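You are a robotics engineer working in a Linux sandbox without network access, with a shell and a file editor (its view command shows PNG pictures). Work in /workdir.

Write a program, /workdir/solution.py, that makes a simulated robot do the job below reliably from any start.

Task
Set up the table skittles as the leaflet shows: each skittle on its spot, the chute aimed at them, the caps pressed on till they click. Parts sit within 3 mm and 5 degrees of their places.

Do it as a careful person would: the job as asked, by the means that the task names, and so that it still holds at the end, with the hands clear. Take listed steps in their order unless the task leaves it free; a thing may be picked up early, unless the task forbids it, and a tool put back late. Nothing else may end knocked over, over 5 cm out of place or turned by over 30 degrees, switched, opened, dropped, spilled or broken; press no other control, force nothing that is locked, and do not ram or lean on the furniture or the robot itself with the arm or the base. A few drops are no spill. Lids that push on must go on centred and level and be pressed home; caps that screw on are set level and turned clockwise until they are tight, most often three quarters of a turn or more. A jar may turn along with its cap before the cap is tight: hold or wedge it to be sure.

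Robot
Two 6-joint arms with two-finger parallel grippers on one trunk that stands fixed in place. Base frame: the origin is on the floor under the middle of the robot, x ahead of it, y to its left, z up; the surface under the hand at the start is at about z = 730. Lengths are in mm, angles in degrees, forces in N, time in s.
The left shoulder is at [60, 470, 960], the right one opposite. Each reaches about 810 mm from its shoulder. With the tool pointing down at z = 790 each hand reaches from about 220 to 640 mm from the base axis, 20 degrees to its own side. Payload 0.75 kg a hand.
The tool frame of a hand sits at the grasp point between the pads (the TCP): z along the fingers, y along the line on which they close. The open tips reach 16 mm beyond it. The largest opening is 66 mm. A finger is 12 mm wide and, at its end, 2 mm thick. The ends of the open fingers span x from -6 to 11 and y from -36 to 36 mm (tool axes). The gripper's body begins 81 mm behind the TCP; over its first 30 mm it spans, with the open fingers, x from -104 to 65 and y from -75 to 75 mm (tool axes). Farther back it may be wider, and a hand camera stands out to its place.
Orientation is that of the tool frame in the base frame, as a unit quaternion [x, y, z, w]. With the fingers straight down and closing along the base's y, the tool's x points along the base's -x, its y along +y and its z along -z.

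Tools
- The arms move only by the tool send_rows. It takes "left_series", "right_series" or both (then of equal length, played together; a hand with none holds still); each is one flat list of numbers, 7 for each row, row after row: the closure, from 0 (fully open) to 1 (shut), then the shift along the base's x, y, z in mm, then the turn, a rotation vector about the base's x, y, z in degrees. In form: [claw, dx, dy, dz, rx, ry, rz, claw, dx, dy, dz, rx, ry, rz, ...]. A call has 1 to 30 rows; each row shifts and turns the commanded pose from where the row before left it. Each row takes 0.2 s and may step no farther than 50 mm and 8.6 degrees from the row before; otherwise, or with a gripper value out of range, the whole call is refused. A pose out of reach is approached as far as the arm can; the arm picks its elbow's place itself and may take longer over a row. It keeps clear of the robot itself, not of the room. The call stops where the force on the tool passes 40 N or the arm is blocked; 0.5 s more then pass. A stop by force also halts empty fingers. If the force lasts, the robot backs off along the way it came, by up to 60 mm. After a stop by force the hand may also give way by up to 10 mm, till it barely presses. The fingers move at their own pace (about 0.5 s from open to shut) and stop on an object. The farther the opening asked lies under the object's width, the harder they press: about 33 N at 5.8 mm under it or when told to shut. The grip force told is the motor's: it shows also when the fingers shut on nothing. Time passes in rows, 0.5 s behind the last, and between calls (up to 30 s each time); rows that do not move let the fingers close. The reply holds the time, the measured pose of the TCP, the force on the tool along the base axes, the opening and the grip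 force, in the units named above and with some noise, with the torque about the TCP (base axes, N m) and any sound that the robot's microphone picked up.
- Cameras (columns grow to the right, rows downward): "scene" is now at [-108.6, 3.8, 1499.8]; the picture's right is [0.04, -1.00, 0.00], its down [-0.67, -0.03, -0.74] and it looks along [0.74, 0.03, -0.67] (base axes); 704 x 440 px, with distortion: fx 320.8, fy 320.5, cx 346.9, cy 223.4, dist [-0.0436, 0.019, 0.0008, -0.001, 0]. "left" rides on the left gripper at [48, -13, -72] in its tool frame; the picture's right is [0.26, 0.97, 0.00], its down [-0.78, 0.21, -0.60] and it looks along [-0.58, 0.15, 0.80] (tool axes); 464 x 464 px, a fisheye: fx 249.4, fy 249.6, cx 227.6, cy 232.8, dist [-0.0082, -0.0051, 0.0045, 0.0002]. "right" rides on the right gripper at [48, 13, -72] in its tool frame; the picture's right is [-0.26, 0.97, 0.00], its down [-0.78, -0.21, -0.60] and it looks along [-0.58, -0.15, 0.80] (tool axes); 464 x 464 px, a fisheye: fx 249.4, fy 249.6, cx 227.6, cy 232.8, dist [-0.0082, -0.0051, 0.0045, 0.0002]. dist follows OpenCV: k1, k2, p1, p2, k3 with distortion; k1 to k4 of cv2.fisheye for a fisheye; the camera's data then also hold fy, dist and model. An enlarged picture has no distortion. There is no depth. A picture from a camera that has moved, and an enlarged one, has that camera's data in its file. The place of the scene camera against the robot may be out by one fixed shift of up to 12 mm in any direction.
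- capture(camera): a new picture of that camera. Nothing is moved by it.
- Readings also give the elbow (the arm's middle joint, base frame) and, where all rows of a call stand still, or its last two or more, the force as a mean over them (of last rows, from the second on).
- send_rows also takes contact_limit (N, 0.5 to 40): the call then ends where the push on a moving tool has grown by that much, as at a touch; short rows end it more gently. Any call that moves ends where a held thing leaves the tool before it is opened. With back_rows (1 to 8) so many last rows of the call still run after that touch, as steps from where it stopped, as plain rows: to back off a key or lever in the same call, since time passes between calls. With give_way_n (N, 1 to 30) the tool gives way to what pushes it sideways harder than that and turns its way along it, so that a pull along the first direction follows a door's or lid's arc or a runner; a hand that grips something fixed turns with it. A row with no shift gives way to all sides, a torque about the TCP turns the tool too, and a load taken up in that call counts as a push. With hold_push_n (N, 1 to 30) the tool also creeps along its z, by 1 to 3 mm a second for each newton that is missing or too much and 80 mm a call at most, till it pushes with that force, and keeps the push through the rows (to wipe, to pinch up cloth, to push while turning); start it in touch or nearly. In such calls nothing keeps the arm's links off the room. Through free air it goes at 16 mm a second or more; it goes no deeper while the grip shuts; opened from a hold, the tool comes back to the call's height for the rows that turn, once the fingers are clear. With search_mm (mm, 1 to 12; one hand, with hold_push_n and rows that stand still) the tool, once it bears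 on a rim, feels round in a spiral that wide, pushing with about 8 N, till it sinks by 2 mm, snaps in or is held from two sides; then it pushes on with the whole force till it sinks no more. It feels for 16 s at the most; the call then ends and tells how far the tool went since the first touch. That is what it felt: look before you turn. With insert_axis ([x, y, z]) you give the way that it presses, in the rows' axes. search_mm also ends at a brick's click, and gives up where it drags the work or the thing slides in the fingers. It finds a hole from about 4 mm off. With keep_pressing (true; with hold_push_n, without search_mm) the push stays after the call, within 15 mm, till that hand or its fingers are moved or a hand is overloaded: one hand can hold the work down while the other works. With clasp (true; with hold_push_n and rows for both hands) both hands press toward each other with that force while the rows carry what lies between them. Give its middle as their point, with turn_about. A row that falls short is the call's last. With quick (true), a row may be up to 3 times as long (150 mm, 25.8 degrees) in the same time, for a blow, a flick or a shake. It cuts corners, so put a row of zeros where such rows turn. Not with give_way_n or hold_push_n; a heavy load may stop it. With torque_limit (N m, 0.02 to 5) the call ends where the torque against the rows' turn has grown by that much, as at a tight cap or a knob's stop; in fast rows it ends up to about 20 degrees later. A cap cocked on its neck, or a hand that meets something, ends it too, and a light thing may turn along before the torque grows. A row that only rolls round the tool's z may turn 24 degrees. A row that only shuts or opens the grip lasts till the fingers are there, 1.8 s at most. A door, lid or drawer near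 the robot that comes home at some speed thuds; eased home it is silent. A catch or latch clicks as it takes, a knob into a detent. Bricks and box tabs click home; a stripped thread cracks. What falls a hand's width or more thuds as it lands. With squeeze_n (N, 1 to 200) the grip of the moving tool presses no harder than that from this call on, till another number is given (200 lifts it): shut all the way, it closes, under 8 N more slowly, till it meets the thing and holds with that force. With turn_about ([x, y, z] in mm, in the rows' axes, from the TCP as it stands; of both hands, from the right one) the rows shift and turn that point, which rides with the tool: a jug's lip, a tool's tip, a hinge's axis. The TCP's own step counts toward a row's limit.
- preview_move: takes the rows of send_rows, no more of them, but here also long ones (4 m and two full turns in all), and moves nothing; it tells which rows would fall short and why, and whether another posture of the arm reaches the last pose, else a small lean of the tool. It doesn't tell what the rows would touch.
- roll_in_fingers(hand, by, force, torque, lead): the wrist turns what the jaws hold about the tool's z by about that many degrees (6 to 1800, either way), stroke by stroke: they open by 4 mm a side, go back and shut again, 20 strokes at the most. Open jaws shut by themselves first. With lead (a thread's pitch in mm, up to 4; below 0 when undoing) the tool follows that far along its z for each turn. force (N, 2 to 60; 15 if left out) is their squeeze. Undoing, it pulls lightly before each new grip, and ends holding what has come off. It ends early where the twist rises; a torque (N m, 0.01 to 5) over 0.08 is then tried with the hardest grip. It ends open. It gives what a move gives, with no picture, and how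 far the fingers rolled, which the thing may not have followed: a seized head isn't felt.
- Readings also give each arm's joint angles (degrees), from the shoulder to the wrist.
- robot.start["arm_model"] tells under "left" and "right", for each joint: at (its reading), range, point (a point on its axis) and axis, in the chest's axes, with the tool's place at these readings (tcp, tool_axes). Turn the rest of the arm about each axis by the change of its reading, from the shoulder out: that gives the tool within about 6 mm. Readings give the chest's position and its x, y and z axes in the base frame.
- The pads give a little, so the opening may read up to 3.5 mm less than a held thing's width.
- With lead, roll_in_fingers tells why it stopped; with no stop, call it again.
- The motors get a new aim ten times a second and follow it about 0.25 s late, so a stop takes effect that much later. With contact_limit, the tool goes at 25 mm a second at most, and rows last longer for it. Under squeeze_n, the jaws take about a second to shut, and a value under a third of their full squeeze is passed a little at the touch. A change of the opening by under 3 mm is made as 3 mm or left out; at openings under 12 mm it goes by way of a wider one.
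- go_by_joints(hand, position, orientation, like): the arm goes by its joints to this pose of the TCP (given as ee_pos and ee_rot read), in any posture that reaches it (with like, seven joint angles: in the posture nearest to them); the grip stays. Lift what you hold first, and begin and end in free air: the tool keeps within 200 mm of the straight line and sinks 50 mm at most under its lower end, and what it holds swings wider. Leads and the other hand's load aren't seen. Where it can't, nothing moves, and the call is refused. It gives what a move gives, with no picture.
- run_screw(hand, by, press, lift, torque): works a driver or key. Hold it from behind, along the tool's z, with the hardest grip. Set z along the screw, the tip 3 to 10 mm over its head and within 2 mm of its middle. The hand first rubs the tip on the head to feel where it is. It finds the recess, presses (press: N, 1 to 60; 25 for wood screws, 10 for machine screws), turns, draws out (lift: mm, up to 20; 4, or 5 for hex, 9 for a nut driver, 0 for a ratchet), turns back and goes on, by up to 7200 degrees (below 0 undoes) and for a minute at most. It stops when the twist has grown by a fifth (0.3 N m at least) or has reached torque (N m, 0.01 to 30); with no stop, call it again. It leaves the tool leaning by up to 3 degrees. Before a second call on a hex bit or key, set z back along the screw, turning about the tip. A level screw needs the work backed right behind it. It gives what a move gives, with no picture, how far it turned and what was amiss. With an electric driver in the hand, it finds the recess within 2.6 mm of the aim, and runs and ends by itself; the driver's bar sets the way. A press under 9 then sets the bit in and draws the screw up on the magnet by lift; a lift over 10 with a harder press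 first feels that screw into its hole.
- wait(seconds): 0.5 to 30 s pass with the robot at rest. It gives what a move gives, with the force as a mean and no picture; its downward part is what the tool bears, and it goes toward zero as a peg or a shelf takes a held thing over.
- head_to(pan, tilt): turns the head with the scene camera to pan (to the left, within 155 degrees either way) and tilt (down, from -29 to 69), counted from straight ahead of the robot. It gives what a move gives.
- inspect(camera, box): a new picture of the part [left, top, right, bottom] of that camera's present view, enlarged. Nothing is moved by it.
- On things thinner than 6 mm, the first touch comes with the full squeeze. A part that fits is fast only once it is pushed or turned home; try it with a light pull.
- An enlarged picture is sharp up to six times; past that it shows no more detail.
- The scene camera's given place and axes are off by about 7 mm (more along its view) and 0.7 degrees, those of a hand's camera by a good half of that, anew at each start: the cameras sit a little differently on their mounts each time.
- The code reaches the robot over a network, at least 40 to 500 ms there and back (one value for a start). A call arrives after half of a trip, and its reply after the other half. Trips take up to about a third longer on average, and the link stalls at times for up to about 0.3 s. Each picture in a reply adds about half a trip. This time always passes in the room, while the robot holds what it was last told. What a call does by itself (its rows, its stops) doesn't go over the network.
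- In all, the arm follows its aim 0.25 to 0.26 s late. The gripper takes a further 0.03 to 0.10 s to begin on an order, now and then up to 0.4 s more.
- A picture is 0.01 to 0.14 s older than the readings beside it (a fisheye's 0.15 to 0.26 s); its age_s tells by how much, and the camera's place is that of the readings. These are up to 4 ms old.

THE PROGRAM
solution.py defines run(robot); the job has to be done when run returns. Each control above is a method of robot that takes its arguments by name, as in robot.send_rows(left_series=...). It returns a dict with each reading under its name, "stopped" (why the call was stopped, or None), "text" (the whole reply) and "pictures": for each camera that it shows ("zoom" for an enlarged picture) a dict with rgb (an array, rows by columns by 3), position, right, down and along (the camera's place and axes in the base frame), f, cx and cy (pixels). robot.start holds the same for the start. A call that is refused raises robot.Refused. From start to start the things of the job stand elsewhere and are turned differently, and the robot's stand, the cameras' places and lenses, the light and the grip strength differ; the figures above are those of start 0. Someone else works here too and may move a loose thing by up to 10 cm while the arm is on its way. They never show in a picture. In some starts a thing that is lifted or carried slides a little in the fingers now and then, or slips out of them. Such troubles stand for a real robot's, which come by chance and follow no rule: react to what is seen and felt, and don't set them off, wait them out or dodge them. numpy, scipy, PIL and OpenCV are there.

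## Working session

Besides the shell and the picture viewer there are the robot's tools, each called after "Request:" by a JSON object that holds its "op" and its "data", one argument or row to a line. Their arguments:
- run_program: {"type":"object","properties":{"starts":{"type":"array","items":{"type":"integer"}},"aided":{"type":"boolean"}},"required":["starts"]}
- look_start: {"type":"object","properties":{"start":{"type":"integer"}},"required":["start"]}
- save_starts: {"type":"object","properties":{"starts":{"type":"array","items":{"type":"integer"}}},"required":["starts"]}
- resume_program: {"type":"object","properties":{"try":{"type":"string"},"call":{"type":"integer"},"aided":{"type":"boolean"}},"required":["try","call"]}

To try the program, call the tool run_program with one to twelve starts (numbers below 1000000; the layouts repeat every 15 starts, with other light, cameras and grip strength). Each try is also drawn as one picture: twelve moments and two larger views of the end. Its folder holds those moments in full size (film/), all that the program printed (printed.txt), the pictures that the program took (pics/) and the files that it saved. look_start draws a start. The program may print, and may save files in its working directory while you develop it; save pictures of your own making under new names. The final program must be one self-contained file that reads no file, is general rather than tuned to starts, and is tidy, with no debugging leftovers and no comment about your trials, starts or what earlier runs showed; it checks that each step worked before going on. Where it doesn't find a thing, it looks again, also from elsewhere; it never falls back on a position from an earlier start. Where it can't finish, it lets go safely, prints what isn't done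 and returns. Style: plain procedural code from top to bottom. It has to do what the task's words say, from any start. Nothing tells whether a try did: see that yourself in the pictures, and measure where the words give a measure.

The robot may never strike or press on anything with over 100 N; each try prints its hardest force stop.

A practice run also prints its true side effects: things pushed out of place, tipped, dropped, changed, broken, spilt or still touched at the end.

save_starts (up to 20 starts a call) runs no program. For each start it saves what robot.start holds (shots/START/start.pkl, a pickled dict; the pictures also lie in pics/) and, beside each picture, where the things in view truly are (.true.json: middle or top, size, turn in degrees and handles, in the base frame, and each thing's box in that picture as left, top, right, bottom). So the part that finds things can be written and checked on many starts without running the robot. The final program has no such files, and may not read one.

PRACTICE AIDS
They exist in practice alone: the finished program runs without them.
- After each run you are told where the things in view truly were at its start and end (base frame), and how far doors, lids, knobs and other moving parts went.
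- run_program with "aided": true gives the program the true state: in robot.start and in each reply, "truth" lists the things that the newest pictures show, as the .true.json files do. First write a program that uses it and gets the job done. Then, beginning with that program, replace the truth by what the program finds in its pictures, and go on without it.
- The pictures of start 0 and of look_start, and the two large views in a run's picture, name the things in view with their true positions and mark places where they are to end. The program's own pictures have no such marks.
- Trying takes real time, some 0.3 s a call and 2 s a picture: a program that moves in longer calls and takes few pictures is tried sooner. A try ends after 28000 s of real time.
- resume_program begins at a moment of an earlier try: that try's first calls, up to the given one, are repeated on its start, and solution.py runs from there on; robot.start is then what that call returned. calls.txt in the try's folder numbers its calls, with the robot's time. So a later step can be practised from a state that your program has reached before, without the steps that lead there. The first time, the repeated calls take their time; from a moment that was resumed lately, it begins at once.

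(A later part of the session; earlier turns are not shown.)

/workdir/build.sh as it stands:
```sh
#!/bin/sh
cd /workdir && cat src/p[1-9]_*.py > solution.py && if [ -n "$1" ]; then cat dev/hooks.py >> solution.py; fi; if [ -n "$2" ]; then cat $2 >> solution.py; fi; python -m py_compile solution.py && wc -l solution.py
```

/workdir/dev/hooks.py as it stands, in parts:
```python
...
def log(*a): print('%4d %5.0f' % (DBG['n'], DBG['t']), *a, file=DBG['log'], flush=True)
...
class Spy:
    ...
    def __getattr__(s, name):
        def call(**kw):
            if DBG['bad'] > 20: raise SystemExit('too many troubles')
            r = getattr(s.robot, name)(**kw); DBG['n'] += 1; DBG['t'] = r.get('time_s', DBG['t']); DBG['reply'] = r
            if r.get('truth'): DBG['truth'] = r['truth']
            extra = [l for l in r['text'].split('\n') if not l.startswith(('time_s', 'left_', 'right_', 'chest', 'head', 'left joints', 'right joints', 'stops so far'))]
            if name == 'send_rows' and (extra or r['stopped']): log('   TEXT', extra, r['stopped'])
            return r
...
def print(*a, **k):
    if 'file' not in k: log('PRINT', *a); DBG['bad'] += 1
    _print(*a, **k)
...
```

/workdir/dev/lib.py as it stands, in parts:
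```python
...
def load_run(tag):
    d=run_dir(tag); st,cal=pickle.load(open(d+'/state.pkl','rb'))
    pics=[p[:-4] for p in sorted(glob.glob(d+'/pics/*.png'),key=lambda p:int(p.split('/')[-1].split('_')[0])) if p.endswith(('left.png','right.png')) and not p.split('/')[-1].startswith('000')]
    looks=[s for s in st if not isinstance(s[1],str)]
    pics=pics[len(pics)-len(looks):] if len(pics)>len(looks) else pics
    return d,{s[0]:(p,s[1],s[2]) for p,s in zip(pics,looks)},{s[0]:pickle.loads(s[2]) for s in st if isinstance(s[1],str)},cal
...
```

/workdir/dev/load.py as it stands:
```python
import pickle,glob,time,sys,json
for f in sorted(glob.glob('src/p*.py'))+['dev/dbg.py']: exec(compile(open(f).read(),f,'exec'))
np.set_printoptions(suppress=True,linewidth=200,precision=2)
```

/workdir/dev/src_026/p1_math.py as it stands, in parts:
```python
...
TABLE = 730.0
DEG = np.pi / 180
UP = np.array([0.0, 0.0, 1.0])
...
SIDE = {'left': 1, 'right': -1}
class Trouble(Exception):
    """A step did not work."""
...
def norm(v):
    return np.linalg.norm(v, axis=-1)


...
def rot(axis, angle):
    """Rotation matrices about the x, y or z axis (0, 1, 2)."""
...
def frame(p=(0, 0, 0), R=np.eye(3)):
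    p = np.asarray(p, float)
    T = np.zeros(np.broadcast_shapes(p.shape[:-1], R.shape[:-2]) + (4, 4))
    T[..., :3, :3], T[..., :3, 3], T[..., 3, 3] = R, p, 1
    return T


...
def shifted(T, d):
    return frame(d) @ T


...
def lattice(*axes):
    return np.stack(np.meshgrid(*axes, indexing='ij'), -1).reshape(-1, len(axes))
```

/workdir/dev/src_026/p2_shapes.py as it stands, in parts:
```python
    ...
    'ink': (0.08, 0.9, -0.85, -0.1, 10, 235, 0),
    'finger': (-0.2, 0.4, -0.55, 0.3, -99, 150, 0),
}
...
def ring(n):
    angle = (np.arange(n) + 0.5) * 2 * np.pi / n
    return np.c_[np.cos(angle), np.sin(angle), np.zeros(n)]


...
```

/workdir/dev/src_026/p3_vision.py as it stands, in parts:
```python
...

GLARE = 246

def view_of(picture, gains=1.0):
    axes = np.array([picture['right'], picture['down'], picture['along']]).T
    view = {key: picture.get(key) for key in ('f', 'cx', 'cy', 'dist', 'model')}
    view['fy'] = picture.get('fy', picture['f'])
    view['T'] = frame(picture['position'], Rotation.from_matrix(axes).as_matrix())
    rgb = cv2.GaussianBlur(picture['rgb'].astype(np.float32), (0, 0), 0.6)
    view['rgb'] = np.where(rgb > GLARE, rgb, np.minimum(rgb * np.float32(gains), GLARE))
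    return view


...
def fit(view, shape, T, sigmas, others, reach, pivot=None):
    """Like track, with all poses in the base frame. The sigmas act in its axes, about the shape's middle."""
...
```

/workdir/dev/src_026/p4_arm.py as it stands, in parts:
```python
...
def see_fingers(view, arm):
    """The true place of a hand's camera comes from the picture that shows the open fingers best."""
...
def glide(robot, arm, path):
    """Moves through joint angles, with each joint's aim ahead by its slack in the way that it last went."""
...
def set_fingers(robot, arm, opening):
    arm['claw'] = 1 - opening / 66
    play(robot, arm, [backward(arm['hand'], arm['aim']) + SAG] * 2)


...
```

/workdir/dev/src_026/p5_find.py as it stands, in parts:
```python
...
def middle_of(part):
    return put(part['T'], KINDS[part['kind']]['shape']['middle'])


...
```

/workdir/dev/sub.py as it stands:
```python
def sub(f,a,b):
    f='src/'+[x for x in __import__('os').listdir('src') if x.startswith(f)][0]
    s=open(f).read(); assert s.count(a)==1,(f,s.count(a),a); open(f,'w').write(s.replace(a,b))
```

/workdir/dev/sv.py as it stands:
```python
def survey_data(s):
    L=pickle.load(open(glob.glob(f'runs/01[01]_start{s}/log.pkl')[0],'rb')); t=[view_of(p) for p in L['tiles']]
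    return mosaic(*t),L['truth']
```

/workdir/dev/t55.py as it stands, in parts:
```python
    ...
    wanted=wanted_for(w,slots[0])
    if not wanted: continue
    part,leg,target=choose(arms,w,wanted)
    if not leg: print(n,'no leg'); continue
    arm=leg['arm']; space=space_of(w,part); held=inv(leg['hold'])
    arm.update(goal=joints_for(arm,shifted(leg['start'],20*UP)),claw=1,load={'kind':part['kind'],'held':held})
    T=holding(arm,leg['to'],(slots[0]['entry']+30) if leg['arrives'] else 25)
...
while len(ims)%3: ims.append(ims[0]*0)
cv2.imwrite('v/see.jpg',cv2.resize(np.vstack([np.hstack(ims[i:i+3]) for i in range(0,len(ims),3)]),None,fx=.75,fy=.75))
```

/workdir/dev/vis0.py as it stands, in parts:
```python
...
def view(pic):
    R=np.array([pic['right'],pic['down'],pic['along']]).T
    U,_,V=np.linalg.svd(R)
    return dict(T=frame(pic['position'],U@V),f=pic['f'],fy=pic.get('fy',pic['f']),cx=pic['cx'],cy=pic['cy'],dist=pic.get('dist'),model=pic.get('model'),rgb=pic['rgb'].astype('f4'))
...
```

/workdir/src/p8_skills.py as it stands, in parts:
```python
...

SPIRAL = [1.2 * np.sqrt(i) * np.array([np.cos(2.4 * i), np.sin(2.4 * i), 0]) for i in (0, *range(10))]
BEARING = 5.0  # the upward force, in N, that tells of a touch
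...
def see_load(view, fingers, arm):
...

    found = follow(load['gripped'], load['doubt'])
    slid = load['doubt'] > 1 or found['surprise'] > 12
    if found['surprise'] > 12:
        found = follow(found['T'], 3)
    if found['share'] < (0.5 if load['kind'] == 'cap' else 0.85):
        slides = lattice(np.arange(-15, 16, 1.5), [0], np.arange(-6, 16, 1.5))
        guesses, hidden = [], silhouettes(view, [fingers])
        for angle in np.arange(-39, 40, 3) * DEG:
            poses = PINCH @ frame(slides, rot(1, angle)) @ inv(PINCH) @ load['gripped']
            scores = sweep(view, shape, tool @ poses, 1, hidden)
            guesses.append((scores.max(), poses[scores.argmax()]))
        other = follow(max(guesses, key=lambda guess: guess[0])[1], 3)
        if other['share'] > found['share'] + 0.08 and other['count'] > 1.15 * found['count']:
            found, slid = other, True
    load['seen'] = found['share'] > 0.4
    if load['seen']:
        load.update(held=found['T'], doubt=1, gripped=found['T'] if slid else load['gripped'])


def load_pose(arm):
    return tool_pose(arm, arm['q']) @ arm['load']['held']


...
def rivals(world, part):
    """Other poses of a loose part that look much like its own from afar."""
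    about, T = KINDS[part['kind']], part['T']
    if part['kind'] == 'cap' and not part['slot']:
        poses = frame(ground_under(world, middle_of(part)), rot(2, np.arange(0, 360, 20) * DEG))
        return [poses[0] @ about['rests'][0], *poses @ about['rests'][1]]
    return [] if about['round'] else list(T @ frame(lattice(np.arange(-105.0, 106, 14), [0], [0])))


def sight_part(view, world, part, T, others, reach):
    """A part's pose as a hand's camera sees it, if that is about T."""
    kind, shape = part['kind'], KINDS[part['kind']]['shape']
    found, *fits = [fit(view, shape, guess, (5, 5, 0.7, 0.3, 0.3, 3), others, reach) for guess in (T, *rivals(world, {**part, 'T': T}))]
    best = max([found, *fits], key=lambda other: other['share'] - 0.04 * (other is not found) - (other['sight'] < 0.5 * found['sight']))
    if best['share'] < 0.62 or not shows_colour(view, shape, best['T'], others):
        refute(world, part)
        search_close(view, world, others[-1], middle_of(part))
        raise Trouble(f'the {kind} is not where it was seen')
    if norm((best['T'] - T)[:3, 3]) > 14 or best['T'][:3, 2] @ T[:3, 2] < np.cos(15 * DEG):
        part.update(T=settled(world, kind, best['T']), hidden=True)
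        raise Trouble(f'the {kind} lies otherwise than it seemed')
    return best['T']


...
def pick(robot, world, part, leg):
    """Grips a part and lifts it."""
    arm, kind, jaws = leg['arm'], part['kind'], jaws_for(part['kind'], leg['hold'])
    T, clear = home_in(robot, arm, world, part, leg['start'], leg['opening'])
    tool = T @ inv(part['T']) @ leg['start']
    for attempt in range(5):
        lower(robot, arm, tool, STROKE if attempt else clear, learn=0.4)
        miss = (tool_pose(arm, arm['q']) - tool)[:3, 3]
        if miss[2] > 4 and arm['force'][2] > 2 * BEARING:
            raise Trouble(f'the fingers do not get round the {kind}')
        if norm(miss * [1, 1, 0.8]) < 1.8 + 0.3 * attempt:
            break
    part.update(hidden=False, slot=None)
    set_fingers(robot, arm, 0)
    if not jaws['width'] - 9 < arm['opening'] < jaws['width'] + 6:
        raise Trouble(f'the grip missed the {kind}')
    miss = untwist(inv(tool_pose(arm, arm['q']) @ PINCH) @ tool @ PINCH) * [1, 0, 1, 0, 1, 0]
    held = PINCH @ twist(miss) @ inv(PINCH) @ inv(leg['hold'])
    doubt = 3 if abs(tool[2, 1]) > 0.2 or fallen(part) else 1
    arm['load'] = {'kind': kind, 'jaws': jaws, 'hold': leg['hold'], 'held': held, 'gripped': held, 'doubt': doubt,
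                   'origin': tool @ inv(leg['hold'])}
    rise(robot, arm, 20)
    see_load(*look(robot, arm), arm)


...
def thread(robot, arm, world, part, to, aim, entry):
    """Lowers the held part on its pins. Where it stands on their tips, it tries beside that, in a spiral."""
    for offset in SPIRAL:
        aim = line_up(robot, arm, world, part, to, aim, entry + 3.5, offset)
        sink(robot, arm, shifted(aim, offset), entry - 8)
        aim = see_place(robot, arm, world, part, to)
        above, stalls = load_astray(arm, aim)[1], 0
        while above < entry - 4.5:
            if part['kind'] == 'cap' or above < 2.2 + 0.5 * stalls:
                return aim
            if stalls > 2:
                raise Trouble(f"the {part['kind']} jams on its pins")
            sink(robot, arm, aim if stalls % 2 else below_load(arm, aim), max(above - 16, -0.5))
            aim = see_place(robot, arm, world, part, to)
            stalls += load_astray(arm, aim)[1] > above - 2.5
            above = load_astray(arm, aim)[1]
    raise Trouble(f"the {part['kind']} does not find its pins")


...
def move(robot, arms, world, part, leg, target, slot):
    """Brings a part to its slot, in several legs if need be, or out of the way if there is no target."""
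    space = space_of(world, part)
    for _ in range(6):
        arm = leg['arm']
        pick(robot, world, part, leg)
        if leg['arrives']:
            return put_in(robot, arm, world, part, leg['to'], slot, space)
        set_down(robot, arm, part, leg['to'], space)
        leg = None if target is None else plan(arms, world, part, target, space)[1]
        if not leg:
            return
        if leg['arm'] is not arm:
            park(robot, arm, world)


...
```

```bash
cd /workdir && export OMP_NUM_THREADS=1 OPENBLAS_NUM_THREADS=1 && cat > dev/t73.py <<'E'
# finger fit on the start pictures
exec(open('dev/lib.py').read())
out=[]
for d in sorted(glob.glob('runs/027_*'))+sorted(glob.glob('runs/026_*')):
    _,looks,worlds,cal=load_run(d); row=[]
    for h in SIDE:
        a=dict(cal[h][2]); a['sure']=0; old=a['mount']
        for n in [n for n in looks if looks[n][0].endswith(h)][:3]:
            j=json.load(open(looks[n][0]+'.json')); j['rgb']=cv2.imread(looks[n][0]+'.png')[...,::-1]; a['opening']=looks[n][2][0][1]
            see_fingers(view_of(j,a['gains']),a)
        row+=[a['sure'],norm((a['mount']-old)[:3,3])]
    out.append(row)
out=np.array(out); print(out.min(0),out.mean(0),out.max(0))
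E
python dev/t73.py; python - <<'E'
exec(open('dev/sub.py').read())
sub('p3','GLARE = 246','GLARE = 238')
sub('p3','''    view['rgb'] = np.where(''','''    if view['model'] == 'fisheye':  # sunlit things burn out at a level that changes with the exposure
        rgb *= 255 / max(rgb.max(), 210)
    view['rgb'] = np.where(''')
sub('p2',"-99, 150, 0)","-99, 165, 0)")
sub('p8','''    return [] if about['round'] else list(T @ frame(lattice(np.arange(-105.0, 106, 14), [0], [0])))''',
'''    if about['round']:
        return list(shifted(T, 4 * ring(6)))
    return list(T @ frame(lattice(np.arange(-105.0, 106, 14), [0], [0])))''')
sub('p8','''    found, *fits = [fit(view, shape, guess, (5, 5, 0.7, 0.3, 0.3, 3), others, reach) for guess in (T, *rivals(world, {**part, 'T': T}))]
''','''    sigmas = (5, 5, 0.7, 0.3, 0.3, 3)
    found = fit(view, shape, T, sigmas, others, reach)
    fits = [fit(view, shape, guess, sigmas, others, 4 if 'skittle' in kind else reach) for guess in rivals(world, {**part, 'T': T})]
''')
sub('p8',"for angle in np.arange(-39, 40, 3) * DEG:","for angle in [0] if load['kind'] == 'ball' else np.arange(-39, 40, 3) * DEG:")
sub('p8',"other['share'] > found['share'] + 0.08 and","other['share'] > found['share'] + 0.14 and")
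sub('p8',"    for offset in SPIRAL:\n","    for offset in SPIRAL * (0.5 if part['kind'] == 'cap' else 1.2):\n")
sub('p8',"SPIRAL = [1.2 * np.sqrt(i) * np.array([np.cos(2.4 * i), np.sin(2.4 * i), 0]) for i in (0, *range(10))]","SPIRAL = np.array([np.sqrt(i) * rot(2, 2.4 * i)[0] for i in (0, *range(10))])")
sub('p9','''    if not leg:
        for part, _ in wanted:''','''    if not wanted:
        world['refuted'] = []
        raise Trouble(f"no {slot['kind']} is to be seen")
    if not leg:
        for part, _ in wanted:''')
sub('p8','''    part.update(hidden=False, slot=None)
''','''    part.update(hidden=False, slot=None)
    world['refuted'] = [(name, place) for name, place in world['refuted'] if norm(place - middle_of(part)) > 10]
''')
E
python dev/t73.py; (python dev/t14.py 0 1 2 3 4 5 6 7 > /tmp/o1 2>&1 & python dev/t14.py 8 9 10 11 12 13 14 > /tmp/o2 2>&1; wait); cat /tmp/o1 /tmp/o2 | cut -c1-200
```

```text
[0.99 0.   0.99 0.  ] [1.   0.23 1.   0.33] [1.   0.74 1.   0.57]
[0.99 0.   0.99 0.  ] [1.   0.23 1.   0.3 ] [1.   0.74 1.   0.57]
0 t 20 board 0.88 miss [] [] shift [ 7.35 16.34] raw dev 2.2 affine res 1.1 minshare 0.92 [[269, -251], [387, -376], [502, -388], [369, -438]]
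1 t 17 board 0.89 miss [] [] shift [-1.52 -6.73] raw dev 1.4 affine res 0.8 minshare 0.90 [[373, -408], [422, -370], [491, -522], [381, -294]]
2 t 20 board 0.87 miss [] [] shift [-15.3    0.33] raw dev 3.8 affine res 1.2 minshare 0.96 [[298, -524], [322, -362], [518, -450], [378, -406]]
3 t 18 board 0.87 miss [] [] shift [-5.36 -2.97] raw dev 5.9 affine res 1.2 minshare 0.78 [[256, -394], [484, -423], [543, -541], [627, -352]]
4 t 19 board 0.86 miss [] [] shift [11.33  3.47] raw dev 2.3 affine res 0.6 minshare 0.96 [[425, -427], [487, -372], [456, -336], [531, -328]]
5 t 17 board 0.90 miss [] [] shift [-4.94 -2.04] raw dev 2.4 affine res 1.4 minshare 0.82 [[300, -351], [474, -350], [388, -398], [658, -388]]
6 t 17 board 0.90 miss [] [] shift [-0.14  6.86] raw dev 5.1 affine res 1.3 minshare 0.92 [[373, -355], [518, -467], [517, -359], [522, -409]]
7 t 17 board 0.87 miss [] [] shift [  8.01 -18.98] raw dev 8.2 affine res 0.8 minshare 0.61 [[344, -228], [530, -379], [456, -381], [642, -453]]
8 t 19 board 0.87 miss [] [] shift [-6.92  0.62] raw dev 2.4 affine res 0.8 minshare 0.92 [[346, -355], [428, -369], [477, -535], [286, -282]]
9 t 19 board 0.89 miss [] [] shift [-7.94 12.75] raw dev 2.1 affine res 0.7 minshare 0.96 [[342, -504], [378, -404], [517, -375], [483, -346]]
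10 t 18 board 0.89 miss [] [] shift [5.   1.65] raw dev 6.1 affine res 1.0 minshare 0.86 [[374, -515], [432, -385], [528, -371], [305, -370]]
11 t 19 board 0.89 miss [] [] shift [-4.81  5.32] raw dev 3.2 affine res 1.3 minshare 0.97 [[345, -424], [361, -363], [515, -461], [462, -345]]
12 t 17 board 0.92 miss [] [] shift [-11.08 -10.22] raw dev 8.7 affine res 0.9 minshare 0.94 [[254, -255], [382, -360], [510, -423], [229, -295]]
13 t 18 board 0.89 miss [] [] shift [-5.23  3.21] raw dev 2.7 affine res 0.9 minshare 0.82 [[383, -393], [544, -495], [488, -527], [624, -330]]
14 t 18 board 0.87 miss [] [] shift [-8.01 -0.65] raw dev 2.3 affine res 1.0 minshare 0.95 [[296, -363], [354, -379], [367, -497], [407, -478]]
```

```bash
cd /workdir && cat > dev/drop.py <<'E'


# practice only: lets go of loads in mid carry, to exercise the recovery
import random
DROP = dict(rng=None, n=0)
P_DROP = {'rail': .35, 'back board': .45, 'chute': .4, 'cap': .15, 'ball': .3, 'pale skittle': .09, 'red skittle': .09}
_lower0 = lower
def lower(robot, arm, T, height, approach=(), learn=0.5):
    if DROP['rng'] is None: DROP['rng'] = random.Random(int(robot.start['left_ee_pos'][0] * 10 + robot.start['right_ee_pos'][1] * 1000) + int(robot.start['pictures']['scene']['rgb'].sum()))
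    load = arm['load']
    if load and len(approach) > 4 and DROP['n'] < 6 and DROP['rng'].random() < P_DROP[load['kind']]:
        DROP['n'] += 1
        k = DROP['rng'].randrange(2, len(approach))
        glide(robot, arm, list(approach[:k]))
        P = load_pose(arm); log('DROP', load['kind'], P[:3, 3] - TABLE * UP)
        arm['claw'] = 1 - min(arm['opening'] + 8, 66) / 66
        try:
            glide(robot, arm, list(approach[k:k + 1]))
        finally:
            arm['claw'] = 1
        set_fingers(robot, arm, 0)
        raise Trouble(f"(practice drop of the {load['kind']})")
    return _lower0(robot, arm, T, height, approach, learn)
E
sed -i "s/DBG\['bad'\] > 20/DBG['bad'] > 36/" dev/hooks.py; cp -r src dev/src_028; ./build.sh dev dev/drop.py
```

```text
1964 solution.py
```

Request:
{"op": "run_program", "data": {
  "starts": [146,147,148,149,150,152,153,155]
}}

```text
start 146: the program ran to its end; ended at 1961 s after 803 calls; force stops 0; side effects: none; picture: runs/028_start146/film.png
truly, at the start (base frame, mm): skittle board middle [523.0, -63.0, 759.0], turned -91.0 degrees; side rail middle [660.0, 55.0, 745.0], turned -90.0 degrees; side rail middle [660.0, -195.0, 745.0], turned -90.0 degrees; green back board middle [710.0, -374.0, 755.0], turned 178.0 degrees; red chute middle [724.0, 261.0, 762.0], turned -61.0 degrees; pale skittle middle [581.0, 226.0, 766.0], turned -105.0 degrees; pale skittle middle [500.0, 188.0, 766.0], turned -96.0 degrees; pale skittle middle [441.0, 379.0, 766.0], turned -114.0 degrees; pale skittle middle [529.0, 298.0, 766.0], turned -114.0 degrees; red skittle middle [632.0, 334.0, 766.0], turned -147.0 degrees; pale skittle middle [537.0, 372.0, 766.0], turned -71.0 degrees; pale skittle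 middle [363.0, 172.0, 766.0], turned 77.0 degrees; pale skittle middle [421.0, 256.0, 766.0], turned -37.0 degrees; pale skittle middle [433.0, 334.0, 766.0], turned 164.0 degrees; cream ball middle [333.0, -131.0, 744.0], turned 65.0 degrees; cream ball middle [726.0, -314.0, 744.0], turned -88.0 degrees
truly, at the end (base frame, mm): skittle board middle [523.0, -63.0, 759.0], turned -91.0 degrees; side rail middle [647.0, 65.0, 739.0], turned -91.0 degrees; side rail middle [438.0, -171.0, 763.0], turned -91.0 degrees; green back board middle [521.0, -268.0, 773.0], turned 179.0 degrees; red chute middle [524.0, 48.0, 780.0], turned -91.0 degrees; pale skittle middle [522.0, -122.0, 784.0], turned -46.0 degrees; pale skittle middle [579.0, -177.0, 784.0], turned 69.0 degrees; pale skittle middle [465.0, -177.0, 784.0], turned 65.0 degrees; pale skittle middle [494.0, -150.0, 784.0], turned 65.0 degrees; red skittle middle [521.0, -178.0, 784.0], turned -102.0 degrees; pale skittle middle [493.0, -204.0, 784.0], turned 109.0 degrees; pale skittle middle [550.0, -151.0, 784.0], turned -43.0 degrees; pale skittle middle [549.0, -207.0, 784.0], turned 175.0 degrees; pale skittle middle [521.0, -235.0, 784.0], turned -33.0 degrees; cream ball middle [586.0, 7.0, 764.0], turned 174.0 degrees; cream ball middle [462.0, 8.0, 764.0], turned -115.0 degrees
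(practice drop of the rail)
the rail is not where it was seen
no rail is within reach
no rail is within reach
no rail is within reach
no rail is within reach
no rail is within reach
no rail is within reach
no rail is within reach
no rail is within reach
the pale skittle does not sit in its place
the pale skittle does not sit in its place
(practice drop of the ball)
not done: rail, cap, cap, cap, cap

start 147: the program crashed; ended at 6755 s after 1722 calls; force stops 1, the hardest at 40 N; side effects: none; picture: runs/028_start147/film.png
truly, at the start (base frame, mm): skittle board middle [415.0, -60.0, 759.0], turned -92.0 degrees; side rail middle [629.0, 91.0, 745.0], turned -95.0 degrees; side rail middle [567.0, -158.0, 745.0], turned -104.0 degrees; green back board middle [394.0, -490.0, 755.0], turned 2.0 degrees; red chute middle [678.0, 298.0, 762.0], turned 63.0 degrees; pale skittle middle [576.0, 142.0, 766.0], turned 106.0 degrees; pale skittle middle [343.0, 237.0, 766.0], turned -78.0 degrees; pale skittle middle [508.0, 307.0, 766.0], turned -89.0 degrees; pale skittle middle [549.0, 200.0, 766.0], turned -88.0 degrees; red skittle middle [503.0, 221.0, 766.0], turned -106.0 degrees; pale skittle middle [576.0, 276.0, 766.0], turned -107.0 degrees; pale skittle middle [443.0, 205.0, 766.0], turned -102.0 degrees; pale skittle middle [461.0, 262.0, 766.0], turned -14.0 degrees; pale skittle middle [293.0, 207.0, 766.0], turned -38.0 degrees; cream ball middle [748.0, -459.0, 744.0], turned -177.0 degrees; cream ball middle [573.0, -501.0, 744.0], turned -135.0 degrees
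truly, at the end (base frame, mm): skittle board middle [415.0, -60.0, 759.0], turned -92.0 degrees; side rail middle [328.0, -167.0, 763.0], turned -91.0 degrees; side rail middle [513.0, -160.0, 756.0], turned -121.0 degrees; green back board middle [409.0, -265.0, 773.0], turned -2.0 degrees; red chute middle [331.0, 297.0, 749.0], turned 3.0 degrees; pale skittle middle [429.0, -192.0, 758.0], turned -58.0 degrees; pale skittle middle [413.0, -118.0, 784.0], turned 44.0 degrees; pale skittle middle [441.0, -148.0, 784.0], turned -113.0 degrees; pale skittle middle [384.0, -146.0, 784.0], turned -8.0 degrees; red skittle middle [411.0, -175.0, 784.0], turned -72.0 degrees; pale skittle middle [440.0, -206.0, 784.0], turned -55.0 degrees; pale skittle middle [409.0, -232.0, 784.0], turned 63.0 degrees; pale skittle middle [377.0, -209.0, 758.0], turned 135.0 degrees; pale skittle middle [467.0, -177.0, 784.0], turned -39.0 degrees; cream ball middle [748.0, -459.0, 744.0], turned -177.0 degrees; cream ball middle [573.0, -501.0, 744.0], turned -135.0 degrees
(practice drop of the rail)
solution.py:585: RuntimeWarning: Mean of empty slice.
  return score.mean(1)
  ret = um.true_divide(
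the rail is not where it was seen
the rail is not where it was seen
the rail is not where it was seen
the rail is not where it was seen
the rail is not where it was seen
the rail is not where it was seen
the rail is not where it was seen
the rail is not where it was seen
the rail is not where it was seen
no rail is within reach
the rail is not where it was seen
the rail is not where it was seen
the rail is not where it was seen
the rail is not where it was seen
(practice drop of the chute)
the chute is not where it was seen
the left arm was stopped: stopped in row 17 (left hand): the held thing left the tool; the commanded pose is now the measured one
(practice drop of the chute)
(practice drop of the back board)
the pale skittle does not sit in its place
the pale skittle does not sit in its place
the pale skittle does not sit in its place
the right arm was stopped: stopped in row 9 (right hand): the force on the tool passed its limit at 40 N (the readings are from after the stop); the commanded pose is now the measured one
the pale skittle does not sit in its place
the red skittle does not sit in its place
the pale skittle is not where it was seen
the pale skittle does not sit in its place
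the pale skittle is not where it was seen
the pale skittle is not where it was seen
(practice drop of the pale skittle)
no pale skittle is within reach
no pale skittle is within reach
no pale skittle is within reach
no pale skittle is to be seen
the pale skittle is not where it was seen
no pale skittle is within reach
too many troubles

start 148: the program ran to its end; ended at 2416 s after 958 calls; force stops 0; side effects: none; picture: runs/028_start148/film.png
truly, at the start (base frame, mm): skittle board middle [516.0, -86.0, 759.0], turned -91.0 degrees; side rail middle [657.0, 75.0, 745.0], turned -90.0 degrees; side rail middle [665.0, -195.0, 745.0], turned -94.0 degrees; green back board middle [756.0, -376.0, 755.0], turned -157.0 degrees; red chute middle [706.0, 307.0, 762.0], turned 62.0 degrees; pale skittle middle [403.0, 215.0, 766.0], turned -7.0 degrees; pale skittle middle [482.0, 253.0, 766.0], turned -143.0 degrees; pale skittle middle [504.0, 341.0, 766.0], turned -115.0 degrees; pale skittle middle [575.0, 199.0, 766.0], turned -115.0 degrees; red skittle middle [557.0, 243.0, 766.0], turned 95.0 degrees; pale skittle middle [604.0, 245.0, 766.0], turned -100.0 degrees; pale skittle middle [369.0, 49.0, 766.0], turned -77.0 degrees; pale skittle middle [286.0, 225.0, 766.0], turned -156.0 degrees; pale skittle middle [411.0, 261.0, 766.0], turned -29.0 degrees; cream ball middle [503.0, -441.0, 744.0], turned -65.0 degrees; cream ball middle [328.0, -320.0, 744.0], turned -148.0 degrees
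truly, at the end (base frame, mm): skittle board middle [515.0, -86.0, 759.0], turned -91.0 degrees; side rail middle [597.0, -198.0, 763.0], turned 89.0 degrees; side rail middle [429.0, -194.0, 763.0], turned -91.0 degrees; green back board middle [511.0, -291.0, 773.0], turned 178.0 degrees; red chute middle [519.0, 24.0, 780.0], turned -91.0 degrees; pale skittle middle [515.0, -145.0, 784.0], turned -106.0 degrees; pale skittle middle [485.0, -172.0, 784.0], turned 37.0 degrees; pale skittle middle [456.0, -200.0, 784.0], turned -78.0 degrees; pale skittle middle [542.0, -173.0, 784.0], turned -70.0 degrees; red skittle middle [511.0, -201.0, 784.0], turned -115.0 degrees; pale skittle middle [541.0, -230.0, 784.0], turned -40.0 degrees; pale skittle middle [568.0, -202.0, 784.0], turned -2.0 degrees; pale skittle middle [483.0, -229.0, 784.0], turned 99.0 degrees; pale skittle middle [512.0, -257.0, 784.0], turned -149.0 degrees; cream ball middle [455.0, -15.0, 764.0], turned -80.0 degrees; cream ball middle [579.0, -17.0, 764.0], turned -4.0 degrees
the chute has slid in the fingers
(practice drop of the pale skittle)
(practice drop of the pale skittle)
(practice drop of the pale skittle)
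(practice drop of the pale skittle)
the skittles are set up

start 149: the program ran to its end; ended at 4931 s after 1661 calls; force stops 0; side effects: none; picture: runs/028_start149/film.png
truly, at the start (base frame, mm): skittle board middle [525.0, -70.0, 759.0], turned -90.0 degrees; side rail middle [660.0, 55.0, 745.0], turned -90.0 degrees; side rail middle [657.0, -199.0, 745.0], turned -92.0 degrees; green back board middle [741.0, -443.0, 755.0], turned 124.0 degrees; red chute middle [698.0, 300.0, 762.0], turned -2.0 degrees; pale skittle middle [522.0, 180.0, 766.0], turned -97.0 degrees; pale skittle middle [489.0, 285.0, 766.0], turned -106.0 degrees; pale skittle middle [442.0, 342.0, 766.0], turned 40.0 degrees; pale skittle middle [529.0, 233.0, 766.0], turned -90.0 degrees; red skittle middle [643.0, 220.0, 766.0], turned 84.0 degrees; pale skittle middle [577.0, 234.0, 766.0], turned 147.0 degrees; pale skittle middle [401.0, 33.0, 766.0], turned -132.0 degrees; pale skittle middle [322.0, 226.0, 766.0], turned -175.0 degrees; pale skittle middle [535.0, 295.0, 766.0], turned 2.0 degrees; cream ball middle [356.0, -225.0, 744.0], turned -113.0 degrees; cream ball middle [485.0, -361.0, 744.0], turned 9.0 degrees
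truly, at the end (base frame, mm): skittle board middle [525.0, -70.0, 759.0], turned -90.0 degrees; side rail middle [608.0, -180.0, 763.0], turned 90.0 degrees; side rail middle [441.0, -180.0, 763.0], turned 90.0 degrees; green back board middle [526.0, -275.0, 773.0], turned 180.0 degrees; red chute middle [524.0, 41.0, 780.0], turned -90.0 degrees; pale skittle middle [582.0, -184.0, 784.0], turned -6.0 degrees; pale skittle middle [497.0, -156.0, 784.0], turned 77.0 degrees; pale skittle middle [497.0, -213.0, 784.0], turned -137.0 degrees; pale skittle middle [525.0, -128.0, 784.0], turned 53.0 degrees; red skittle middle [526.0, -184.0, 784.0], turned 23.0 degrees; pale skittle middle [552.0, -155.0, 784.0], turned 108.0 degrees; pale skittle middle [572.0, -166.0, 758.0], turned -31.0 degrees; pale skittle middle [553.0, -214.0, 784.0], turned 68.0 degrees; pale skittle middle [525.0, -242.0, 784.0], turned 50.0 degrees; cream ball middle [587.0, 0.0, 764.0], turned -65.0 degrees; cream ball middle [463.0, 0.0, 764.0], turned 39.0 degrees
(practice drop of the rail)
(practice drop of the rail)
the right arm was stopped: stopped in row 6 (right hand): the held thing left the tool; the commanded pose is now the measured one
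(practice drop of the pale skittle)
the red skittle does not sit in its place
(practice drop of the red skittle)
the red skittle is not where it was seen
the pale skittle does not sit in its place
the pale skittle is not where it was seen
no pale skittle is within reach
no pale skittle is within reach
no pale skittle is within reach
no pale skittle is within reach
no pale skittle is within reach
no pale skittle is within reach
no pale skittle is within reach
no pale skittle is within reach
no pale skittle is within reach
not done: pale skittle

start 150: the program ran to its end; ended at 3671 s after 1516 calls; force stops 0; side effects: none; picture: runs/028_start150/film.png
truly, at the start (base frame, mm): skittle board middle [525.0, -70.0, 759.0], turned -90.0 degrees; side rail middle [656.0, 55.0, 745.0], turned -92.0 degrees; side rail middle [663.0, -181.0, 745.0], turned -92.0 degrees; green back board middle [778.0, -389.0, 755.0], turned 44.0 degrees; red chute middle [733.0, 377.0, 762.0], turned 153.0 degrees; pale skittle middle [514.0, 222.0, 766.0], turned 55.0 degrees; pale skittle middle [459.0, 215.0, 766.0], turned 146.0 degrees; pale skittle middle [463.0, 317.0, 766.0], turned 124.0 degrees; pale skittle middle [585.0, 218.0, 766.0], turned -116.0 degrees; red skittle middle [638.0, 224.0, 766.0], turned -178.0 degrees; pale skittle middle [509.0, 290.0, 766.0], turned -72.0 degrees; pale skittle middle [362.0, 203.0, 766.0], turned 10.0 degrees; pale skittle middle [393.0, 139.0, 766.0], turned -105.0 degrees; pale skittle middle [287.0, 284.0, 766.0], turned -173.0 degrees; cream ball middle [518.0, -337.0, 744.0], turned -151.0 degrees; cream ball middle [366.0, -224.0, 744.0], turned -175.0 degrees
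truly, at the end (base frame, mm): skittle board middle [525.0, -70.0, 759.0], turned -90.0 degrees; side rail middle [610.0, -179.0, 763.0], turned -90.0 degrees; side rail middle [442.0, -179.0, 763.0], turned -90.0 degrees; green back board middle [525.0, -275.0, 773.0], turned 0.0 degrees; red chute middle [525.0, 40.0, 780.0], turned -90.0 degrees; pale skittle middle [553.0, -156.0, 784.0], turned -151.0 degrees; pale skittle middle [555.0, -213.0, 784.0], turned 145.0 degrees; pale skittle middle [498.0, -212.0, 784.0], turned 136.0 degrees; pale skittle middle [580.0, -185.0, 784.0], turned 32.0 degrees; red skittle middle [525.0, -184.0, 784.0], turned -173.0 degrees; pale skittle middle [498.0, -156.0, 784.0], turned -171.0 degrees; pale skittle middle [526.0, -130.0, 784.0], turned -97.0 degrees; pale skittle middle [526.0, -242.0, 784.0], turned 137.0 degrees; pale skittle middle [468.0, -186.0, 784.0], turned 54.0 degrees; cream ball middle [463.0, 0.0, 764.0], turned -146.0 degrees; cream ball middle [587.0, 0.0, 764.0], turned 84.0 degrees
(practice drop of the cap)
the cap does not find its pins
the right arm was stopped: stopped in row 15 (right hand): the held thing left the tool; the commanded pose is now the measured one
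the cap does not find its pins
(practice drop of the cap)
the cap lies otherwise than it seemed
the right arm was stopped: stopped in row 6 (right hand): the held thing left the tool; the commanded pose is now the measured one
the cap lies otherwise than it seemed
the cap lies otherwise than it seemed
(practice drop of the pale skittle)
(practice drop of the pale skittle)
(practice drop of the pale skittle)
(practice drop of the pale skittle)
the red skittle does not sit in its place
no pale skittle is within reach
no pale skittle is within reach
the skittles are set up

start 152: the program ran to its end; ended at 2032 s after 870 calls; force stops 0; side effects: none; picture: runs/028_start152/film.png
truly, at the start (base frame, mm): skittle board middle [430.0, -71.0, 759.0], turned 78.0 degrees; side rail middle [628.0, -46.0, 745.0], turned -72.0 degrees; side rail middle [771.0, -410.0, 745.0], turned -105.0 degrees; green back board middle [650.0, -314.0, 755.0], turned 83.0 degrees; red chute middle [679.0, 330.0, 762.0], turned -58.0 degrees; pale skittle middle [488.0, 191.0, 766.0], turned 98.0 degrees; pale skittle middle [545.0, 304.0, 766.0], turned -14.0 degrees; pale skittle middle [462.0, 422.0, 766.0], turned 17.0 degrees; pale skittle middle [659.0, 174.0, 766.0], turned -60.0 degrees; red skittle middle [593.0, 231.0, 766.0], turned -10.0 degrees; pale skittle middle [539.0, 254.0, 766.0], turned -164.0 degrees; pale skittle middle [403.0, 230.0, 766.0], turned -103.0 degrees; pale skittle middle [318.0, 253.0, 766.0], turned 33.0 degrees; pale skittle middle [456.0, 244.0, 766.0], turned -131.0 degrees; cream ball middle [542.0, -542.0, 744.0], turned 120.0 degrees; cream ball middle [490.0, -520.0, 744.0], turned 113.0 degrees
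truly, at the end (base frame, mm): skittle board middle [430.0, -71.0, 759.0], turned 78.0 degrees; side rail middle [370.0, 53.0, 763.0], turned -102.0 degrees; side rail middle [534.0, 19.0, 763.0], turned -102.0 degrees; green back board middle [471.0, 130.0, 773.0], turned 168.0 degrees; red chute middle [407.0, -180.0, 780.0], turned 78.0 degrees; pale skittle middle [509.0, 29.0, 784.0], turned -154.0 degrees; pale skittle middle [430.0, 75.0, 784.0], turned 155.0 degrees; pale skittle middle [397.0, 53.0, 784.0], turned -39.0 degrees; pale skittle middle [465.0, 97.0, 784.0], turned -87.0 degrees; red skittle middle [452.0, 41.0, 784.0], turned 68.0 degrees; pale skittle middle [442.0, -13.0, 784.0], turned -71.0 degrees; pale skittle middle [475.0, 7.0, 784.0], turned 65.0 degrees; pale skittle middle [420.0, 20.0, 784.0], turned 71.0 degrees; pale skittle middle [487.0, 63.0, 784.0], turned -23.0 degrees; cream ball middle [355.0, -127.0, 764.0], turned -112.0 degrees; cream ball middle [476.0, -152.0, 764.0], turned -165.0 degrees
the cap does not sit in its place
(practice drop of the back board)
(practice drop of the back board)
the pale skittle does not sit in its place
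(practice drop of the pale skittle)
(practice drop of the pale skittle)
the skittles are set up

start 153: the program ran to its end; ended at 4429 s after 1806 calls; force stops 0; side effects: none; picture: runs/028_start153/film.png
truly, at the start (base frame, mm): skittle board middle [531.0, -76.0, 759.0], turned -90.0 degrees; side rail middle [739.0, 317.0, 745.0], turned -67.0 degrees; side rail middle [677.0, -202.0, 745.0], turned -91.0 degrees; green back board middle [713.0, -519.0, 755.0], turned -34.0 degrees; red chute middle [621.0, 342.0, 762.0], turned -96.0 degrees; pale skittle middle [622.0, 214.0, 766.0], turned -59.0 degrees; pale skittle middle [463.0, 182.0, 766.0], turned -97.0 degrees; pale skittle middle [507.0, 345.0, 766.0], turned -66.0 degrees; pale skittle middle [508.0, 244.0, 766.0], turned -116.0 degrees; red skittle middle [515.0, 291.0, 766.0], turned -102.0 degrees; pale skittle middle [537.0, 191.0, 766.0], turned -83.0 degrees; pale skittle middle [300.0, 19.0, 766.0], turned 89.0 degrees; pale skittle middle [323.0, 168.0, 766.0], turned 72.0 degrees; pale skittle middle [387.0, 192.0, 766.0], turned -62.0 degrees; cream ball middle [393.0, -215.0, 744.0], turned 101.0 degrees; cream ball middle [771.0, -396.0, 744.0], turned 130.0 degrees
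truly, at the end (base frame, mm): skittle board middle [532.0, -76.0, 759.0], turned -90.0 degrees; side rail middle [616.0, -185.0, 763.0], turned 90.0 degrees; side rail middle [448.0, -186.0, 763.0], turned -89.0 degrees; green back board middle [533.0, -281.0, 773.0], turned 0.0 degrees; red chute middle [531.0, 35.0, 780.0], turned -90.0 degrees; pale skittle middle [560.0, -220.0, 784.0], turned 78.0 degrees; pale skittle middle [532.0, -133.0, 784.0], turned 177.0 degrees; pale skittle middle [588.0, -191.0, 784.0], turned -81.0 degrees; pale skittle middle [504.0, -163.0, 784.0], turned -160.0 degrees; red skittle middle [531.0, -191.0, 784.0], turned -71.0 degrees; pale skittle middle [475.0, -191.0, 784.0], turned 153.0 degrees; pale skittle middle [561.0, -163.0, 784.0], turned -76.0 degrees; pale skittle middle [533.0, -248.0, 784.0], turned 43.0 degrees; pale skittle middle [503.0, -219.0, 784.0], turned -156.0 degrees; cream ball middle [594.0, -6.0, 764.0], turned 82.0 degrees; cream ball middle [557.0, -193.0, 762.0], turned -65.0 degrees
(practice drop of the rail)
the chute is not where it was seen
(practice drop of the back board)
(practice drop of the ball)
(practice drop of the ball)
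the pale skittle is not where it was seen
(practice drop of the red skittle)
(practice drop of the pale skittle)
the pale skittle is not where it was seen
the right arm was stopped: stopped in row 4 (right hand): the held thing left the tool; the commanded pose is now the measured one
the ball is not where it was seen
no ball is within reach
the ball is not where it was seen
the ball is not where it was seen
the ball is not where it was seen
the ball is not where it was seen
the ball is not where it was seen
not done: ball

start 155: the program ran to its end; ended at 3310 s after 1537 calls; force stops 0; side effects: none; picture: runs/028_start155/film.png
truly, at the start (base frame, mm): skittle board middle [393.0, -99.0, 759.0], turned 90.0 degrees; side rail middle [542.0, 37.0, 745.0], turned -100.0 degrees; side rail middle [640.0, -76.0, 745.0], turned 88.0 degrees; green back board middle [702.0, -473.0, 755.0], turned -49.0 degrees; red chute middle [634.0, 299.0, 762.0], turned -86.0 degrees; pale skittle middle [638.0, 169.0, 766.0], turned -95.0 degrees; pale skittle middle [428.0, 245.0, 766.0], turned -114.0 degrees; pale skittle middle [480.0, 419.0, 766.0], turned -115.0 degrees; pale skittle middle [625.0, 98.0, 766.0], turned -123.0 degrees; red skittle middle [527.0, 259.0, 766.0], turned 17.0 degrees; pale skittle middle [495.0, 352.0, 766.0], turned 179.0 degrees; pale skittle middle [368.0, 163.0, 766.0], turned -2.0 degrees; pale skittle middle [298.0, 272.0, 766.0], turned 22.0 degrees; pale skittle middle [493.0, 212.0, 766.0], turned 89.0 degrees; cream ball middle [483.0, -401.0, 744.0], turned 163.0 degrees; cream ball middle [691.0, -340.0, 744.0], turned -4.0 degrees
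truly, at the end (base frame, mm): skittle board middle [392.0, -99.0, 759.0], turned 91.0 degrees; side rail middle [308.0, 10.0, 763.0], turned -89.0 degrees; side rail middle [475.0, 11.0, 763.0], turned 91.0 degrees; green back board middle [389.0, 106.0, 773.0], turned -179.0 degrees; red chute middle [393.0, -209.0, 780.0], turned 91.0 degrees; pale skittle middle [392.0, -40.0, 784.0], turned -94.0 degrees; pale skittle middle [362.0, -12.0, 784.0], turned -40.0 degrees; pale skittle middle [390.0, 73.0, 784.0], turned 124.0 degrees; pale skittle middle [421.0, -12.0, 784.0], turned -108.0 degrees; red skittle middle [391.0, 16.0, 784.0], turned 153.0 degrees; pale skittle middle [363.0, 44.0, 784.0], turned -91.0 degrees; pale skittle middle [447.0, 17.0, 784.0], turned 73.0 degrees; pale skittle middle [260.0, -184.0, 766.0], turned -68.0 degrees; pale skittle middle [419.0, 44.0, 784.0], turned 180.0 degrees; cream ball middle [469.0, -209.0, 762.0], turned -22.0 degrees; cream ball middle [455.0, -168.0, 764.0], turned 107.0 degrees
(practice drop of the rail)
the cap does not click
(practice drop of the cap)
(practice drop of the back board)
(practice drop of the chute)
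(practice drop of the chute)
the red skittle does not sit in its place
the pale skittle does not sit in its place
the pale skittle does not sit in its place
the pale skittle does not sit in its place
the pale skittle does not sit in its place
the pale skittle does not sit in its place
(practice drop of the ball)
not done: pale skittle, ball
```

```bash
cd /workdir; grep -E "DROP|left the tool'" runs/028_*/log.txt | sed -E 's/runs.028_start//; s/.log.txt//; s/ +/ /g; s/TEXT.*/natural/' | cut -c1-70 | paste - - ; python - <<'E'
import cv2,numpy as np,glob
ims=[]
for s in (146,147,149,153,155):
    z=sorted(glob.glob('runs/028_start%d/pics/*_zoom.png'%s),key=lambda p:int(p.split('/')[-1].split('_')[0]))
    a,b=[cv2.imread(p) for p in z[-2:]]; h=min(len(a),len(b)); im=np.hstack([a[:h],b[:h]]); im=cv2.resize(im,(950,int(950*h/im.shape[1])))
    cv2.putText(im,str(s),(5,25),0,.8,(0,255,255),2); ims.append(cv2.resize(im,(950,430)))
ims.append(0*ims[0]); cv2.imwrite('v/see.jpg',np.vstack([np.hstack(ims[i:i+2]) for i in (0,2,4)]),[1,88])
E
```

```text
146: 117 348 DROP rail [601.4 44.3 70.2]	146: 729 1801 DROP ball [356.5 -76.3 24. ]
147: 88 295 DROP rail [ 512.3 -145.3 76.1]	147: 640 3921 DROP chute [593.6 213. 92.6]
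147: 793 4416 DROP chute [340.7 301.7 44.6]	147: 808 4470 DROP back board [ 408.2 -468.7 21.1]
147:1540 6103 DROP pale skittle [313.6 203.9 48.8]	148: 498 1278 DROP pale skittle [273.1 15. 17.5]
148: 745 1887 DROP pale skittle [305.5 -67.3 22.9]	148: 789 1993 DROP pale skittle [297.5 57.9 19.6]
148: 807 2044 DROP pale skittle [323.8 116.4 35.6]	149: 86 315 DROP rail [ 547.2 -183.7 69.7]
149: 104 389 DROP rail [ 486. -121.9 75.8]	149: 519 1329 DROP pale skittle [478. -42.1 49.8]
149: 793 2018 DROP red skittle [ 524.6 -177. 50. ]	150: 258 653 DROP cap [ 288.4 -254. 21.8]
150: 442 990 DROP cap [431.2 -89.3 76.5]	150: 658 1479 DROP pale skittle [443.9 68.3 33.9]
150: 805 1830 DROP pale skittle [ 355.5 -112.5 22.6]	150: 909 2073 DROP pale skittle [ 472.3 -199.8 70.1]
150: 925 2119 DROP pale skittle [342.7 96.5 19.2]	152: 349 874 DROP back board [524.2 -84. 84.8]
152: 387 976 DROP back board [339.4 27.1 137.7]	152: 532 1298 DROP pale skittle [472.5 0.3 81.8]
152: 685 1630 DROP pale skittle [313. 111.3 21.4]	153: 114 342 DROP rail [387.3 11.8 66.2]
153: 369 880 DROP back board [ 590.6 -314.2 86.5]	153: 855 1927 DROP ball [ 784.6 -397.4 15.9]
153: 873 1976 DROP ball [ 563.1 -176.8 114.8]	153: 960 2224 DROP red skittle [ 437.8 -293.6 99.3]
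153:1076 2483 DROP pale skittle [ 384.4 -171.2 25.3]	155: 84 283 DROP rail [547.1 38.5 55.6]
155: 318 740 DROP cap [371.8 6.8 43.6]	155: 383 864 DROP back board [ 598. -213.6 63.8]
155: 471 1078 DROP chute [402.1 -46.1 76.6]	155: 488 1122 DROP chute [404.3 -49.5 37.3]
155:1013 2172 DROP ball [ 474.1 -203.9 43. ]	
```

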